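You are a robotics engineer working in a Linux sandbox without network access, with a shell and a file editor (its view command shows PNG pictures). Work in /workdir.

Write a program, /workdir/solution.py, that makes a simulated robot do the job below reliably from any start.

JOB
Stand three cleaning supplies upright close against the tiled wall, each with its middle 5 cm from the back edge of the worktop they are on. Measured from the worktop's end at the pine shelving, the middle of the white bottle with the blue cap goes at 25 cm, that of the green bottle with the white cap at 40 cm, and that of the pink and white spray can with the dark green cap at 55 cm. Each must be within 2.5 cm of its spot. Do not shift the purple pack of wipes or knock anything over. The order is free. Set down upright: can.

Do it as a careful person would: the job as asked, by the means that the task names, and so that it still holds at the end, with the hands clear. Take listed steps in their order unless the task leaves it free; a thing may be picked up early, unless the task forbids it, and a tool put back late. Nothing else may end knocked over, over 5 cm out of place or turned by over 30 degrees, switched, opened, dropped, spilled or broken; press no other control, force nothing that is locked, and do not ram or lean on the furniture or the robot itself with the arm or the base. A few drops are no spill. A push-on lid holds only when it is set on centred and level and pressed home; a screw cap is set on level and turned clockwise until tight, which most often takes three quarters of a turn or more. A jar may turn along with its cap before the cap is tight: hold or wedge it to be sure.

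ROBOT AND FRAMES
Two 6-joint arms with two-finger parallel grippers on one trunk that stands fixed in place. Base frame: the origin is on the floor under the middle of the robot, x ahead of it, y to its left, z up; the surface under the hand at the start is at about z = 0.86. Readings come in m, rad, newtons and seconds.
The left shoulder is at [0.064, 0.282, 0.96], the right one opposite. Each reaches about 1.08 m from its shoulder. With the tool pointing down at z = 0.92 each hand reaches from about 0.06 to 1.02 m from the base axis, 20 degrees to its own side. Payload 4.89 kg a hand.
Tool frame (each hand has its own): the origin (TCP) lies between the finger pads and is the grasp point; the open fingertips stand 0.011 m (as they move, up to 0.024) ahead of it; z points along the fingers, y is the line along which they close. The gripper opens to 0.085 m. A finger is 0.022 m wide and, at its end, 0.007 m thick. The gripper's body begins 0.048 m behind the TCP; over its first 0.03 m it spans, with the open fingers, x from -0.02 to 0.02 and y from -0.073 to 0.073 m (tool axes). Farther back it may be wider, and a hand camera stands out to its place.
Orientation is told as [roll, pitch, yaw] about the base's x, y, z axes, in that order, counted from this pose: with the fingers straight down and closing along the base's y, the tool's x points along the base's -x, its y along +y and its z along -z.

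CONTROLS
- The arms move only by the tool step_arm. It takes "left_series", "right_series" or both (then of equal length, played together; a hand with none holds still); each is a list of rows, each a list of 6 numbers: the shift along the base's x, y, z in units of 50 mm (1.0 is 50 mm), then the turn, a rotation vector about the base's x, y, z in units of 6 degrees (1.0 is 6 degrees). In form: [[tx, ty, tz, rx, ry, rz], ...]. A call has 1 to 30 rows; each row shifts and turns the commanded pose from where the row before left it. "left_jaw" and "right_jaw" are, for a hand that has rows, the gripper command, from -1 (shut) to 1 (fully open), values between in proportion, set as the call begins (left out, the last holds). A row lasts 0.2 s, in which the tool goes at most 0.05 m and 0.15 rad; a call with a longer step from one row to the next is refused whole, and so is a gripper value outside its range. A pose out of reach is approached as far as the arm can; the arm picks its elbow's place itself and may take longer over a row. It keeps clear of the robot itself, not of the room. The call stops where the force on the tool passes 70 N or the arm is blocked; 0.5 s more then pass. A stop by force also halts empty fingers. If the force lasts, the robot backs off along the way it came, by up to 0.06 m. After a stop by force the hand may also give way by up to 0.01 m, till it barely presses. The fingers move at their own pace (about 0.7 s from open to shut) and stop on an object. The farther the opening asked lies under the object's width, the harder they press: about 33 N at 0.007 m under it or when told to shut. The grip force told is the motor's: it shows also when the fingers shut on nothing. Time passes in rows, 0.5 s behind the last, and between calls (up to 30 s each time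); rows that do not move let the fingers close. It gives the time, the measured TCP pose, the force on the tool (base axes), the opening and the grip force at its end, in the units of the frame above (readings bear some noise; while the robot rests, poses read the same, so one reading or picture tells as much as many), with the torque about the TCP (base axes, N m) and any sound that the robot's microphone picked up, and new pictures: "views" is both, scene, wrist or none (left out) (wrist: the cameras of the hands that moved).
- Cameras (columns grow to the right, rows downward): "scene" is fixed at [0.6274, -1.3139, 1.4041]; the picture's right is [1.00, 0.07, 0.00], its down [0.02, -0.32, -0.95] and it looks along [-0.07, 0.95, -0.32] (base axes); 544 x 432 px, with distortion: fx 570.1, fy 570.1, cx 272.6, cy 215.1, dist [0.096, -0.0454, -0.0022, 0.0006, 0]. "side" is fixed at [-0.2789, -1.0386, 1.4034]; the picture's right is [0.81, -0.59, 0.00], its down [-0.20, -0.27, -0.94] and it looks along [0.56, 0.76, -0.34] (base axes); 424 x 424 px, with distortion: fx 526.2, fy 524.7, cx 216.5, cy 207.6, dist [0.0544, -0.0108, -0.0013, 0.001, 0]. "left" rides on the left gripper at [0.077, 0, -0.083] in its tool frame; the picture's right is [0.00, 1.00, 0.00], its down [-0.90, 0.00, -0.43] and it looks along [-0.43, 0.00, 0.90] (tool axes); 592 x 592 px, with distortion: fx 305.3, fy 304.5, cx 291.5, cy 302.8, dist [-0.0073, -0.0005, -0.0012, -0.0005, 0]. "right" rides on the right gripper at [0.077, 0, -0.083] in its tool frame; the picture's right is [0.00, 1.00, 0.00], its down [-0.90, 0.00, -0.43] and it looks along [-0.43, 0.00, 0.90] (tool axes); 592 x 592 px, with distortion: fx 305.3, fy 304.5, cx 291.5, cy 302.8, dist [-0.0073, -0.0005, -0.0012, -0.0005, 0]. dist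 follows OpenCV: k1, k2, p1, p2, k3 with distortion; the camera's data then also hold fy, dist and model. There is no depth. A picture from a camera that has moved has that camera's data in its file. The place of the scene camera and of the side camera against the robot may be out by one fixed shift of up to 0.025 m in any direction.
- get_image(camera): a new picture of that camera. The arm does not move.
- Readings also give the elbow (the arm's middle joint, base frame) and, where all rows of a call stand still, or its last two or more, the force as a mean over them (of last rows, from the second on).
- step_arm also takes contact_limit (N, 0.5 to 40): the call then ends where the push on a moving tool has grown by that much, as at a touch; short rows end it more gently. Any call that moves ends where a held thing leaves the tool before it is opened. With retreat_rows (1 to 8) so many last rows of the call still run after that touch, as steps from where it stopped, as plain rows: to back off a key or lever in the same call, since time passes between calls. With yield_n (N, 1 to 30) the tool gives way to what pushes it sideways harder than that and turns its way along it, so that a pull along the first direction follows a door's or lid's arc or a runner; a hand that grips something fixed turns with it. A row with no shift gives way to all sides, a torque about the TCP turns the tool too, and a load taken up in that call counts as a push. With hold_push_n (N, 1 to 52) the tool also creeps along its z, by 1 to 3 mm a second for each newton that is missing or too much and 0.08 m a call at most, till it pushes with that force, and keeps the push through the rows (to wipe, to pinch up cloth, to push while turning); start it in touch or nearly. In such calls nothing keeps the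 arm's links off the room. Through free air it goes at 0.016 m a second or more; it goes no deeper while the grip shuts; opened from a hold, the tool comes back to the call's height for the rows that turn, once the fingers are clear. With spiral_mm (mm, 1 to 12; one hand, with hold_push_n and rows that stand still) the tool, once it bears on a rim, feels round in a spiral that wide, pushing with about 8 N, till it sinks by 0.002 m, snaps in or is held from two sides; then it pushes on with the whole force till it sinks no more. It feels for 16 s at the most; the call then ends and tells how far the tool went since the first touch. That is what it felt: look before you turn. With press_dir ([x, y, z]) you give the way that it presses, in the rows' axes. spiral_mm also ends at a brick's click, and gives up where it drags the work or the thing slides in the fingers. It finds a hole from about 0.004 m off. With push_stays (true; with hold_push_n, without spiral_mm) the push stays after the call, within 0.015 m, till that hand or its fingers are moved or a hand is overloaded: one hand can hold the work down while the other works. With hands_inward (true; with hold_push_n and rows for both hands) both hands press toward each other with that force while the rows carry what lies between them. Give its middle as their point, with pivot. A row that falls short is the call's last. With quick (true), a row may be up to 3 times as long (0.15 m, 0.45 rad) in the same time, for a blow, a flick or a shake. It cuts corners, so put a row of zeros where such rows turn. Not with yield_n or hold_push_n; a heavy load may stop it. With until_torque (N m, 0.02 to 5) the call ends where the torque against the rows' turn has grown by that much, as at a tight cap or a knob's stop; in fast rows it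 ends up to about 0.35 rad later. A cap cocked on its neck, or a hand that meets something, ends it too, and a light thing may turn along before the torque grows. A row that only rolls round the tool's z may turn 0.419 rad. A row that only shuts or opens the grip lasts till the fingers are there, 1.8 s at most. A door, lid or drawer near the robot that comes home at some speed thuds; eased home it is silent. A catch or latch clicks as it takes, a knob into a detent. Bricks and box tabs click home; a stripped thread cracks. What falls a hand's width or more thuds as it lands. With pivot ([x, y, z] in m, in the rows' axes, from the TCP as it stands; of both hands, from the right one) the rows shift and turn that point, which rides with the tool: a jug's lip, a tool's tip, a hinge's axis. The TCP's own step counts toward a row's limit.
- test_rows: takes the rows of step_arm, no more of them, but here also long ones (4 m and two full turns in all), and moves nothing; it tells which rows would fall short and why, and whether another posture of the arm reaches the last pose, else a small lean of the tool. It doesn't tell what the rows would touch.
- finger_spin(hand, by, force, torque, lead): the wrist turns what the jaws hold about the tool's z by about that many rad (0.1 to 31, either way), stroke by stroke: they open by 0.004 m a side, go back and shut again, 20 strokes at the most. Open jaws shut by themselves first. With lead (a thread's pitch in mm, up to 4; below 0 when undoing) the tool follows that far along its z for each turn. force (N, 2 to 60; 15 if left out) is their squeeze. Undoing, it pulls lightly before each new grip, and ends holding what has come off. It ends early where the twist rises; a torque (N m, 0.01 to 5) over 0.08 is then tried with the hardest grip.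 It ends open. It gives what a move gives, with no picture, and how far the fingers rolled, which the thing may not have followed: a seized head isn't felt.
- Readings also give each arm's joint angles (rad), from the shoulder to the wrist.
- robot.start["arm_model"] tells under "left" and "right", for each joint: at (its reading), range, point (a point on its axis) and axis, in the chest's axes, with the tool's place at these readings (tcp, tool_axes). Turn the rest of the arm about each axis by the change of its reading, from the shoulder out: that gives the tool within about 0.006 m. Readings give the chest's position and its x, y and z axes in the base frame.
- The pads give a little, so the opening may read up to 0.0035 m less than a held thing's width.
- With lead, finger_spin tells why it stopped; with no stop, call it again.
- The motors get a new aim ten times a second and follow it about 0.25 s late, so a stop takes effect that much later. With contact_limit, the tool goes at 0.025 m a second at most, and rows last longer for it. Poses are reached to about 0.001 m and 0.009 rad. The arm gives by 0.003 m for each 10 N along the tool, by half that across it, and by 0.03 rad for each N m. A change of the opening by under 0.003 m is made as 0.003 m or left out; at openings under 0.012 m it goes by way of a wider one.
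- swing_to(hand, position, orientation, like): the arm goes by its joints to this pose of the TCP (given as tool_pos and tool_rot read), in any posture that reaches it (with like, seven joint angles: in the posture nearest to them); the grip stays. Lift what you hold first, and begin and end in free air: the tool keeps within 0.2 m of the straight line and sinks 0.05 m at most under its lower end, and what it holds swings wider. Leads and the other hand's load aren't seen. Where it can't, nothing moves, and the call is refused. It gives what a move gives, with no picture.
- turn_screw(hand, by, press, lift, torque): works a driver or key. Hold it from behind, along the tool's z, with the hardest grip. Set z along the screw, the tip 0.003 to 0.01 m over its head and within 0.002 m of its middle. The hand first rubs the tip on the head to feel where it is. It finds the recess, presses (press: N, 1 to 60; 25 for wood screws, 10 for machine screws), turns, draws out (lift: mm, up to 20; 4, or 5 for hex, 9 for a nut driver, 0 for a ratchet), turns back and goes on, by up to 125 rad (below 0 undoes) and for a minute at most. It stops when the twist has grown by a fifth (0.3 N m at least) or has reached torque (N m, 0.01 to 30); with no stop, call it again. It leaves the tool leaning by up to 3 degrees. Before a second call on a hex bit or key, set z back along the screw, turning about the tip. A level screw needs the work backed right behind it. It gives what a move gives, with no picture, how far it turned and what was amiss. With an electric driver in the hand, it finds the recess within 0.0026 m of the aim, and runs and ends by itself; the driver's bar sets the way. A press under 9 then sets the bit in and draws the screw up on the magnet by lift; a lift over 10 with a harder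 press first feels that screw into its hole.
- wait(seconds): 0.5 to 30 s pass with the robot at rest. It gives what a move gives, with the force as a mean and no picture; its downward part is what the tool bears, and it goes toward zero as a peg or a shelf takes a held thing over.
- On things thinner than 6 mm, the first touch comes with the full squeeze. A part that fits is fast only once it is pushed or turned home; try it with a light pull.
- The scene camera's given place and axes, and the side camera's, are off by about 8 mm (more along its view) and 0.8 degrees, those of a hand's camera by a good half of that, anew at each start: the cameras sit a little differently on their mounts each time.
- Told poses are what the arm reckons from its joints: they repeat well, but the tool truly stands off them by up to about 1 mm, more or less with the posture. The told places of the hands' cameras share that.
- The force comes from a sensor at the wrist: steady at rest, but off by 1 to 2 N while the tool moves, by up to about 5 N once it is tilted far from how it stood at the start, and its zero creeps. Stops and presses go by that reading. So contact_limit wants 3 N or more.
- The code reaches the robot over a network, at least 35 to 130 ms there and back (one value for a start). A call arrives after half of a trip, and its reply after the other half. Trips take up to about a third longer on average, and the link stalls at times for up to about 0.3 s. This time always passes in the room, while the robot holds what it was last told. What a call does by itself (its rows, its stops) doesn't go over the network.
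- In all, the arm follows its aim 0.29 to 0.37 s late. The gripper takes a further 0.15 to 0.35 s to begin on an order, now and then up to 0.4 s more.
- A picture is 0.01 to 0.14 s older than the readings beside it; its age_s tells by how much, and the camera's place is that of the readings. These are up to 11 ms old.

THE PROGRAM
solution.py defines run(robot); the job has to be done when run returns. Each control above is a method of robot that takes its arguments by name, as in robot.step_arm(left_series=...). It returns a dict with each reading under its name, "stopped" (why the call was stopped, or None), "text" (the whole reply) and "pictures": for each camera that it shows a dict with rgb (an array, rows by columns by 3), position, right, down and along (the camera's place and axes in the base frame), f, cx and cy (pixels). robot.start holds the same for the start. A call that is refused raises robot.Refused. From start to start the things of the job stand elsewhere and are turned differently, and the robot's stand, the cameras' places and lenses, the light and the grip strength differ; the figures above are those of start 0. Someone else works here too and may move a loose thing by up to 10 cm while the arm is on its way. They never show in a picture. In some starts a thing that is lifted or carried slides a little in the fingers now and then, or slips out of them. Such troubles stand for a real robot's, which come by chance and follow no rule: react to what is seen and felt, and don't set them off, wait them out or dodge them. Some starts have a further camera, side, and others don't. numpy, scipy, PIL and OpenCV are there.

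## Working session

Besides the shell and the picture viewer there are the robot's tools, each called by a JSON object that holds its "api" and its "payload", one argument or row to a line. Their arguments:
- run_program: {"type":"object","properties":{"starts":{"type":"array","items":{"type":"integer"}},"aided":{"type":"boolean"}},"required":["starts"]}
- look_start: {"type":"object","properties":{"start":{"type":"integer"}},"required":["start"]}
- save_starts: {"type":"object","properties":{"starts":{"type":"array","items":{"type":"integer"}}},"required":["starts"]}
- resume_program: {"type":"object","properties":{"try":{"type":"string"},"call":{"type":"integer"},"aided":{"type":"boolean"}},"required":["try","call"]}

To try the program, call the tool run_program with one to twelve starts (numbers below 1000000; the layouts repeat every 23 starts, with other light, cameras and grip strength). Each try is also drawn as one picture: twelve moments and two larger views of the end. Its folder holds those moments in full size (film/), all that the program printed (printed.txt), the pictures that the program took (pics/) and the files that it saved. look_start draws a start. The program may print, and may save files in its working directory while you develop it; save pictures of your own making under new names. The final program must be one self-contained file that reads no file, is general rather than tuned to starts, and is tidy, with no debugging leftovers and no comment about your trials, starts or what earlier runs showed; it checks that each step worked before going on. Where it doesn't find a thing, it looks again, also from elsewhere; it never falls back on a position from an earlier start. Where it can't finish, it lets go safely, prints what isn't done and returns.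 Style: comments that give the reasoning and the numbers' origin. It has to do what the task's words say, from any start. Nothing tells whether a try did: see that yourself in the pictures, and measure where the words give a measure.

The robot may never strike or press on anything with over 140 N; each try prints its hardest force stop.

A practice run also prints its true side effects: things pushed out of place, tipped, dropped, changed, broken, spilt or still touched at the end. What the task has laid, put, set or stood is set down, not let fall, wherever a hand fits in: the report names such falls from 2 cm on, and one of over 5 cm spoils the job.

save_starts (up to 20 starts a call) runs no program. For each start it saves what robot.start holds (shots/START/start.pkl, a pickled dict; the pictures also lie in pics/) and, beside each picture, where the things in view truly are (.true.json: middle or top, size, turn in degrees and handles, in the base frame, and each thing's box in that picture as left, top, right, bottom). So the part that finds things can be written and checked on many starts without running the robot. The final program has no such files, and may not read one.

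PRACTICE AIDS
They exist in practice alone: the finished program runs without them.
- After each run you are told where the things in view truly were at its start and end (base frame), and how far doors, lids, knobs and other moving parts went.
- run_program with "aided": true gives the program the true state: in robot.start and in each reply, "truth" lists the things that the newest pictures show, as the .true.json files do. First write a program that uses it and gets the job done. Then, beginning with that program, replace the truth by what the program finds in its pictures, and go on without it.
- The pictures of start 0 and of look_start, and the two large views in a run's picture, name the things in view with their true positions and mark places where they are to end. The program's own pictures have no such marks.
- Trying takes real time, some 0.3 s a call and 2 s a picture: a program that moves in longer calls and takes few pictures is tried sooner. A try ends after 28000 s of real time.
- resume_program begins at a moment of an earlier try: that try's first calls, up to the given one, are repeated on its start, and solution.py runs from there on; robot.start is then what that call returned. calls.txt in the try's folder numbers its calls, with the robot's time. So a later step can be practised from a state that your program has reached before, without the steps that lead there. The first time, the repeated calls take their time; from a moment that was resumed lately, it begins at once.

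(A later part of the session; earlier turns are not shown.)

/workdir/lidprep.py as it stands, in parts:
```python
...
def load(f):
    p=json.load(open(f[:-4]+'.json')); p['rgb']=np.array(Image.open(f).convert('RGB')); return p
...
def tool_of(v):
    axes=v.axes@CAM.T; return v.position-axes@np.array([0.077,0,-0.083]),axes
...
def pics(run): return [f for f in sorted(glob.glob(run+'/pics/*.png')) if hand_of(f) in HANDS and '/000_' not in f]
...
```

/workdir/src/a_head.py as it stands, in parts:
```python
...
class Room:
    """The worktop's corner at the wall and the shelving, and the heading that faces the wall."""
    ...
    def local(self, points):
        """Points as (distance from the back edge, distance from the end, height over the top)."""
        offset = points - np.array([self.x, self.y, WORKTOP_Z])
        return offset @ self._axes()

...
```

View /workdir/runs/031_start8311/film.png

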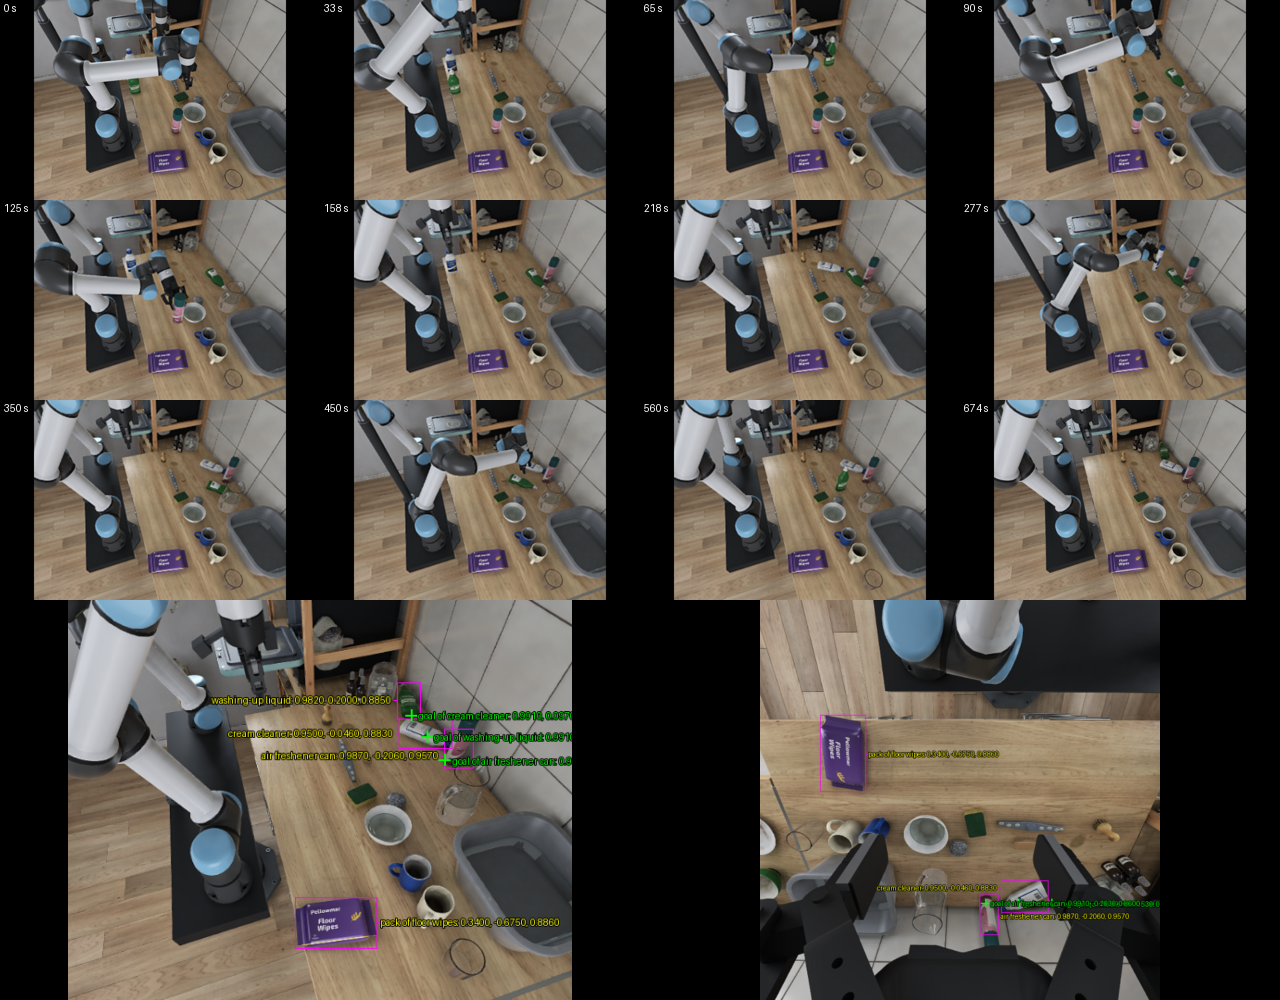

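View /workdir/runs/031_start9256/film.png

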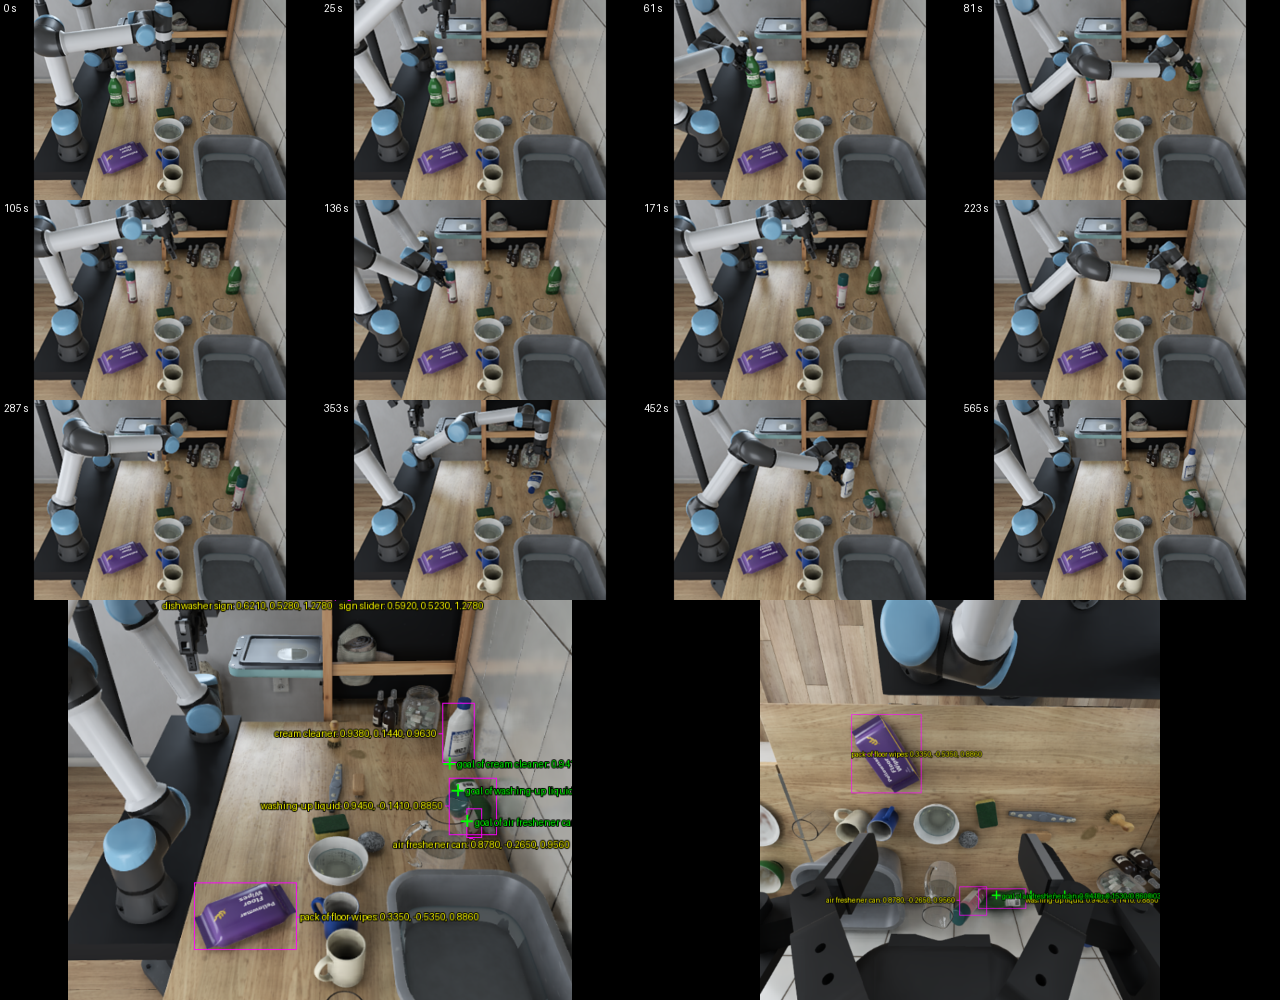

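View /workdir/runs/031_start8521/film.png

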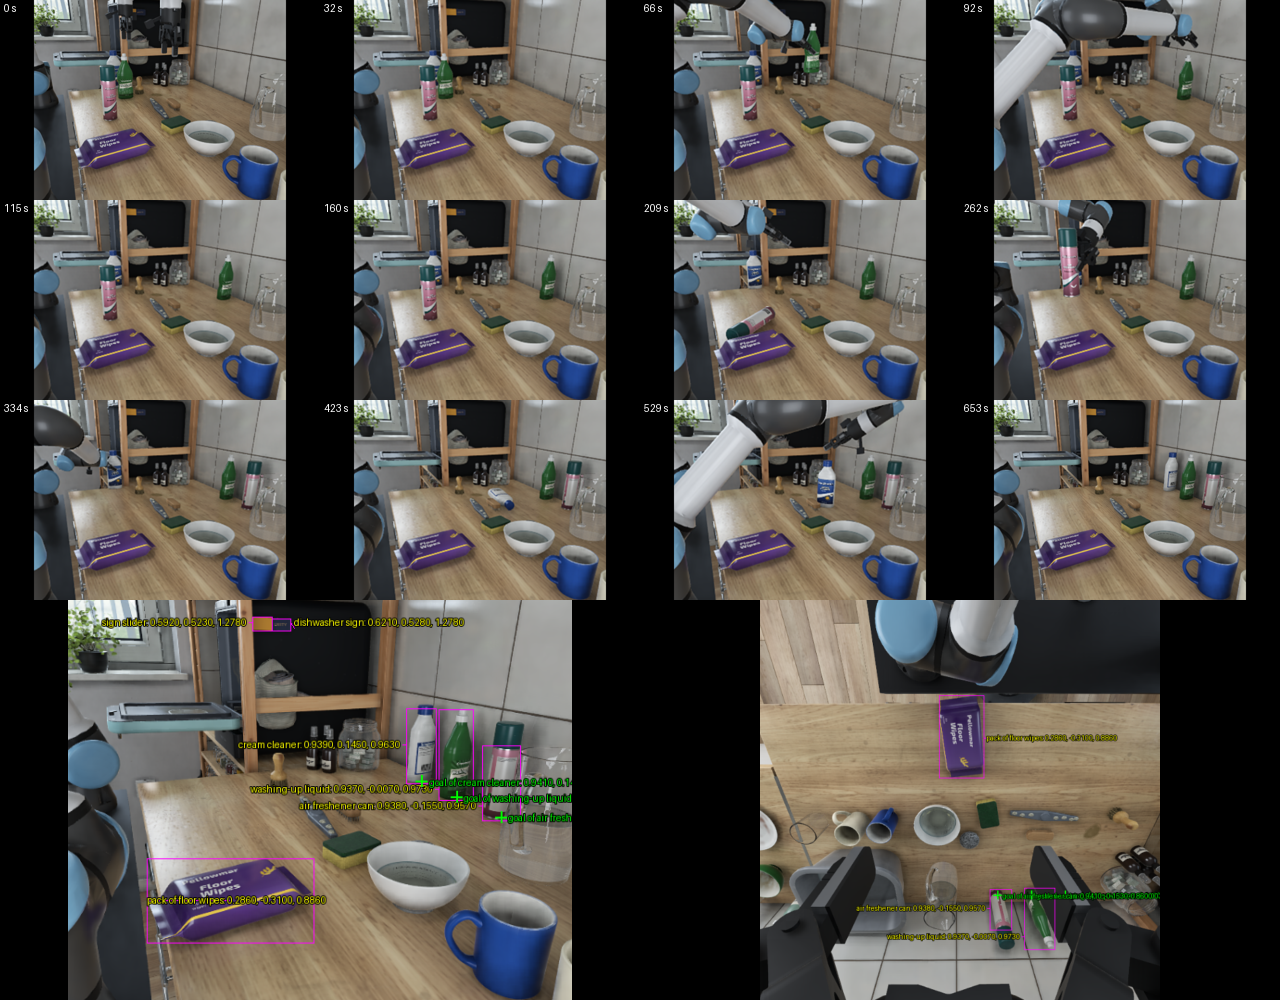

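```bash
cd /workdir && cat > /tmp/poses.py <<'E'
import sys; sys.path.insert(0,'/workdir')
from lidprep import *
run=sys.argv[1]; room=Room(float(sys.argv[2]),float(sys.argv[3]),0)
out=[]
for f in pics(run):
    p=json.load(open(f[:-4]+'.json'))
    class V: position=np.array(p['position']); axes=np.column_stack([p[k] for k in('right','down','along')])
    t,a=tool_of(V); l=room.local(t)
    if l[2]<.39: out.append('%s d%.2f a%.2f h%.2f t%d y%d'%(os.path.basename(f)[:-4],*l,np.degrees(np.arctan2(-a[2,0],-a[2,2])),np.degrees(np.arctan2(-a[0,1],a[1,1]))))
print(' | '.join(out))
E
python3 /tmp/poses.py runs/031_start8311 1.041 .347; echo; python3 /tmp/poses.py runs/031_start9256 .991 .397
```

```text
025_right d0.78 a0.45 h0.28 t49 y-5 | 027_right d0.78 a0.45 h0.19 t49 y-6 | 031_right d0.78 a0.45 h0.10 t49 y-6 | 033_right d0.78 a0.45 h0.13 t49 y-6 | 036_right d0.78 a0.45 h0.24 t50 y-6 | 038_right d0.56 a0.43 h0.24 t49 y-4 | 041_right d0.35 a0.42 h0.24 t49 y-2 | 064_right d0.58 a0.84 h0.28 t55 y-79 | 066_right d0.59 a0.84 h0.21 t55 y-80 | 070_right d0.59 a0.84 h0.14 t55 y-79 | 072_right d0.59 a0.84 h0.16 t55 y-79 | 075_right d0.59 a0.84 h0.27 t56 y-79 | 077_right d0.44 a0.70 h0.27 t56 y-54 | 080_right d0.30 a0.55 h0.27 t55 y-30 | 082_right d0.13 a0.55 h0.27 t56 y-29 | 085_right d0.06 a0.55 h0.16 t56 y-29 | 087_right d0.06 a0.55 h0.14 t55 y-29 | 106_right d0.75 a0.22 h0.27 t54 y10 | 109_right d0.75 a0.22 h0.20 t54 y10 | 112_right d0.75 a0.22 h0.12 t54 y10 | 114_right d0.75 a0.22 h0.14 t54 y10 | 117_right d0.75 a0.22 h0.25 t55 y10 | 119_right d0.54 a0.23 h0.26 t54 y17 | 139_right d0.27 a0.33 h0.17 t7 y-35 | 142_right d0.27 a0.34 h0.08 t-24 y-35 | 145_right d0.27 a0.33 h0.03 t-25 y-35 | 147_right d0.27 a0.33 h0.05 t-25 y-35 | 149_right d0.26 a0.34 h0.10 t4 y-38 | 151_right d0.24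 a0.36 h0.12 t34 y-42 | 154_right d0.23 a0.36 h0.12 t58 y-44 | 156_right d0.23 a0.36 h0.10 t58 y-44 | 173_right d0.24 a0.37 h0.27 t54 y49 | 175_right d0.24 a0.37 h0.20 t54 y49 | 179_right d0.24 a0.37 h0.12 t55 y49 | 181_right d0.24 a0.37 h0.14 t55 y49 | 183_right d0.24 a0.37 h0.26 t55 y49 | 202_right d0.18 a0.61 h0.17 t-9 y-47 | 204_right d0.18 a0.61 h0.08 t-9 y-47 | 208_right d0.18 a0.61 h0.04 t-10 y-47 | 226_right d0.25 a0.54 h0.17 t25 y-49 | 228_right d0.24 a0.54 h0.08 t25 y-48 | 231_right d0.24 a0.54 h0.03 t24 y-48 | 233_right d0.24 a0.54 h0.05 t24 y-48 | 235_right d0.24 a0.54 h0.05 t24 y-4 | 237_right d0.24 a0.54 h0.03 t24 y-4 | 254_right d0.26 a0.54 h0.17 t18 y-3 | 256_right d0.26 a0.54 h0.08 t-24 y-4 | 259_right d0.26 a0.54 h0.03 t-24 y-4 | 261_right d0.26 a0.54 h0.05 t-25 y-4 | 264_right d0.26 a0.55 h0.10 t5 y-32 | 266_right d0.27 a0.56 h0.12 t34 y-61 | 268_right d0.28 a0.57 h0.13 t65 y-89 | 270_right d0.28 a0.57 h0.10 t65 y-89 | 286_right d0.29 a0.57 h0.27 t42 y2 | 288_right d0.29 a0.57 h0.20 t42 y2 | 292_right d0.29 a0.57 h0.12 t43 y2 | 294_right d0.29 a0.57 h0.14 t43 y2 | 296_right d0.29 a0.57 h0.25 t43 y2 | 298_right d0.13 a0.41 h0.25 t42 y9 | 300_right d0.13 a0.41 h0.27 t42 y10 | 303_right d0.08 a0.41 h0.19 t44 y9 | 305_right d0.08 a0.41 h0.21 t44 y9 | 307_right d0.13 a0.40 h0.27 t44 y9 | 311_right d0.08 a0.41 h0.19 t44 y9 | 313_right d0.08 a0.41 h0.21 t44 y9 | 315_right d0.13 a0.41 h0.27 t44 y9 | 317_right d0.13 a0.41 h0.28 t44 y9 | 320_right d0.08 a0.40 h0.19 t46 y9

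026_right d0.76 a0.52 h0.27 t42 y-8 | 028_right d0.76 a0.52 h0.20 t42 y-8 | 032_right d0.76 a0.52 h0.12 t43 y-8 | 034_right d0.76 a0.52 h0.14 t43 y-8 | 037_right d0.76 a0.52 h0.25 t43 y-8 | 039_right d0.76 a0.40 h0.25 t42 y0 | 042_right d0.55 a0.40 h0.25 t43 y0 | 044_right d0.34 a0.40 h0.25 t43 y0 | 047_right d0.13 a0.40 h0.25 t43 y0 | 050_right d0.06 a0.40 h0.14 t42 y0 | 053_right d0.06 a0.40 h0.12 t43 y0 | 074_right d0.67 a0.48 h0.27 t48 y0 | 076_right d0.67 a0.48 h0.21 t48 y0 | 080_right d0.67 a0.48 h0.14 t48 y0 | 082_right d0.67 a0.48 h0.16 t48 y0 | 085_right d0.67 a0.48 h0.27 t48 y0 | 087_right d0.49 a0.50 h0.27 t48 y-9 | 089_right d0.31 a0.53 h0.27 t48 y-20 | 110_right d0.26 a0.53 h0.28 t49 y0 | 113_right d0.26 a0.53 h0.21 t49 y0 | 116_right d0.26 a0.53 h0.14 t49 y0 | 118_right d0.26 a0.53 h0.16 t49 y0 | 121_right d0.26 a0.53 h0.27 t49 y0 | 123_right d0.13 a0.55 h0.27 t48 y-29 | 125_right d0.06 a0.55 h0.16 t48 y-30 | 128_right d0.06 a0.55 h0.15 t48 y-30 | 146_right d0.74 a0.21 h0.27 t54 y179 | 149_right d0.74 a0.21 h0.20 t54 y179 | 152_right d0.74 a0.21 h0.12 t54 y179 | 154_right d0.74 a0.21 h0.15 t54 y179 | 156_right d0.74 a0.21 h0.25 t54 y179 | 159_right d0.54 a0.23 h0.26 t55 y126 | 161_right d0.33 a0.24 h0.26 t54 y73 | 181_left d0.14 a0.31 h0.17 t1 y-108 | 183_left d0.14 a0.30 h0.08 t-38 y-108 | 186_left d0.14 a0.30 h0.03 t-38 y-108 | 188_left d0.14 a0.30 h0.05 t-38 y-108 | 209_right d0.16 a0.31 h0.17 t-37 y-112 | 211_right d0.16 a0.31 h0.08 t-38 y-112 | 214_right d0.16 a0.31 h0.03 t-38 y-112 | 216_right d0.16 a0.31 h0.05 t-38 y-112 | 218_right d0.18 a0.36 h0.10 t-8 y-90 | 220_right d0.20 a0.41 h0.12 t21 y-67 | 223_right d0.22 a0.45 h0.13 t52 y-44 | 225_right d0.22 a0.45 h0.10 t52 y-44 | 241_right d0.22 a0.47 h0.28 t54 y45 | 243_right d0.22 a0.46 h0.20 t55 y45 |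 247_right d0.22 a0.46 h0.12 t55 y45 | 249_right d0.22 a0.46 h0.14 t55 y45 | 251_right d0.22 a0.46 h0.26 t55 y45 | 253_right d0.13 a0.25 h0.26 t54 y20 | 255_right d0.06 a0.25 h0.14 t54 y20 | 257_right d0.06 a0.25 h0.12 t55 y20
```

```bash
cd /workdir && ls runs/031_start8311/pics | grep png | sed -n '12,30p;95,130p' | tr '\n' ' '; ls runs/031_start9256/pics | grep png | sed -n '55,75p' | tr '\n' ' '; python3 - <<'E'
import glob,os
from PIL import Image, ImageDraw
def nxt(run,n,k):
    fs=[f for f in sorted(glob.glob(f'runs/{run}/pics/*.png')) if int(os.path.basename(f)[:3])>n]; return fs[k]
A='031_start8311';B='031_start9256'
fs=[f'runs/{A}/pics/041_right.png',nxt(A,41,1),nxt(A,119,1),nxt(A,183,1),f'runs/{A}/pics/298_right.png',f'runs/{A}/pics/303_right.png',f'runs/{A}/pics/320_right.png',nxt(A,320,1),
    f'runs/{B}/pics/161_right.png',nxt(B,161,0),nxt(B,161,1),nxt(B,257,1)]
M=Image.new('RGB',(1760,1320))
for i,f in enumerate(fs):
    im=Image.open(f).convert('RGB').resize((440,440)).rotate(180); ImageDraw.Draw(im).text((4,424),f[5:],fill=(255,0,0)); M.paste(im,((i%4)*440,(i//4)*440))
M.save('/tmp/m5.png')
E
```

```text
019_right.png 025_right.png 027_right.png 031_right.png 033_right.png 036_right.png 038_right.png 041_right.png 052_left.png 053_right.png 057_left.png 058_right.png 064_right.png 066_right.png 070_right.png 072_right.png 075_right.png 077_right.png 080_right.png 278_right.png 281_left.png 282_right.png 286_right.png 288_right.png 292_right.png 294_right.png 296_right.png 298_right.png 300_right.png 303_right.png 305_right.png 307_right.png 311_right.png 313_right.png 315_right.png 317_right.png 320_right.png 328_left.png 329_right.png 332_left.png 333_right.png 156_right.png 159_right.png 161_right.png 170_left.png 171_right.png 174_left.png 175_right.png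 181_left.png 183_left.png 186_left.png 188_left.png 198_left.png 199_right.png 203_left.png 204_right.png 209_right.png 211_right.png 214_right.png 216_right.png 218_right.png 220_right.png 
```

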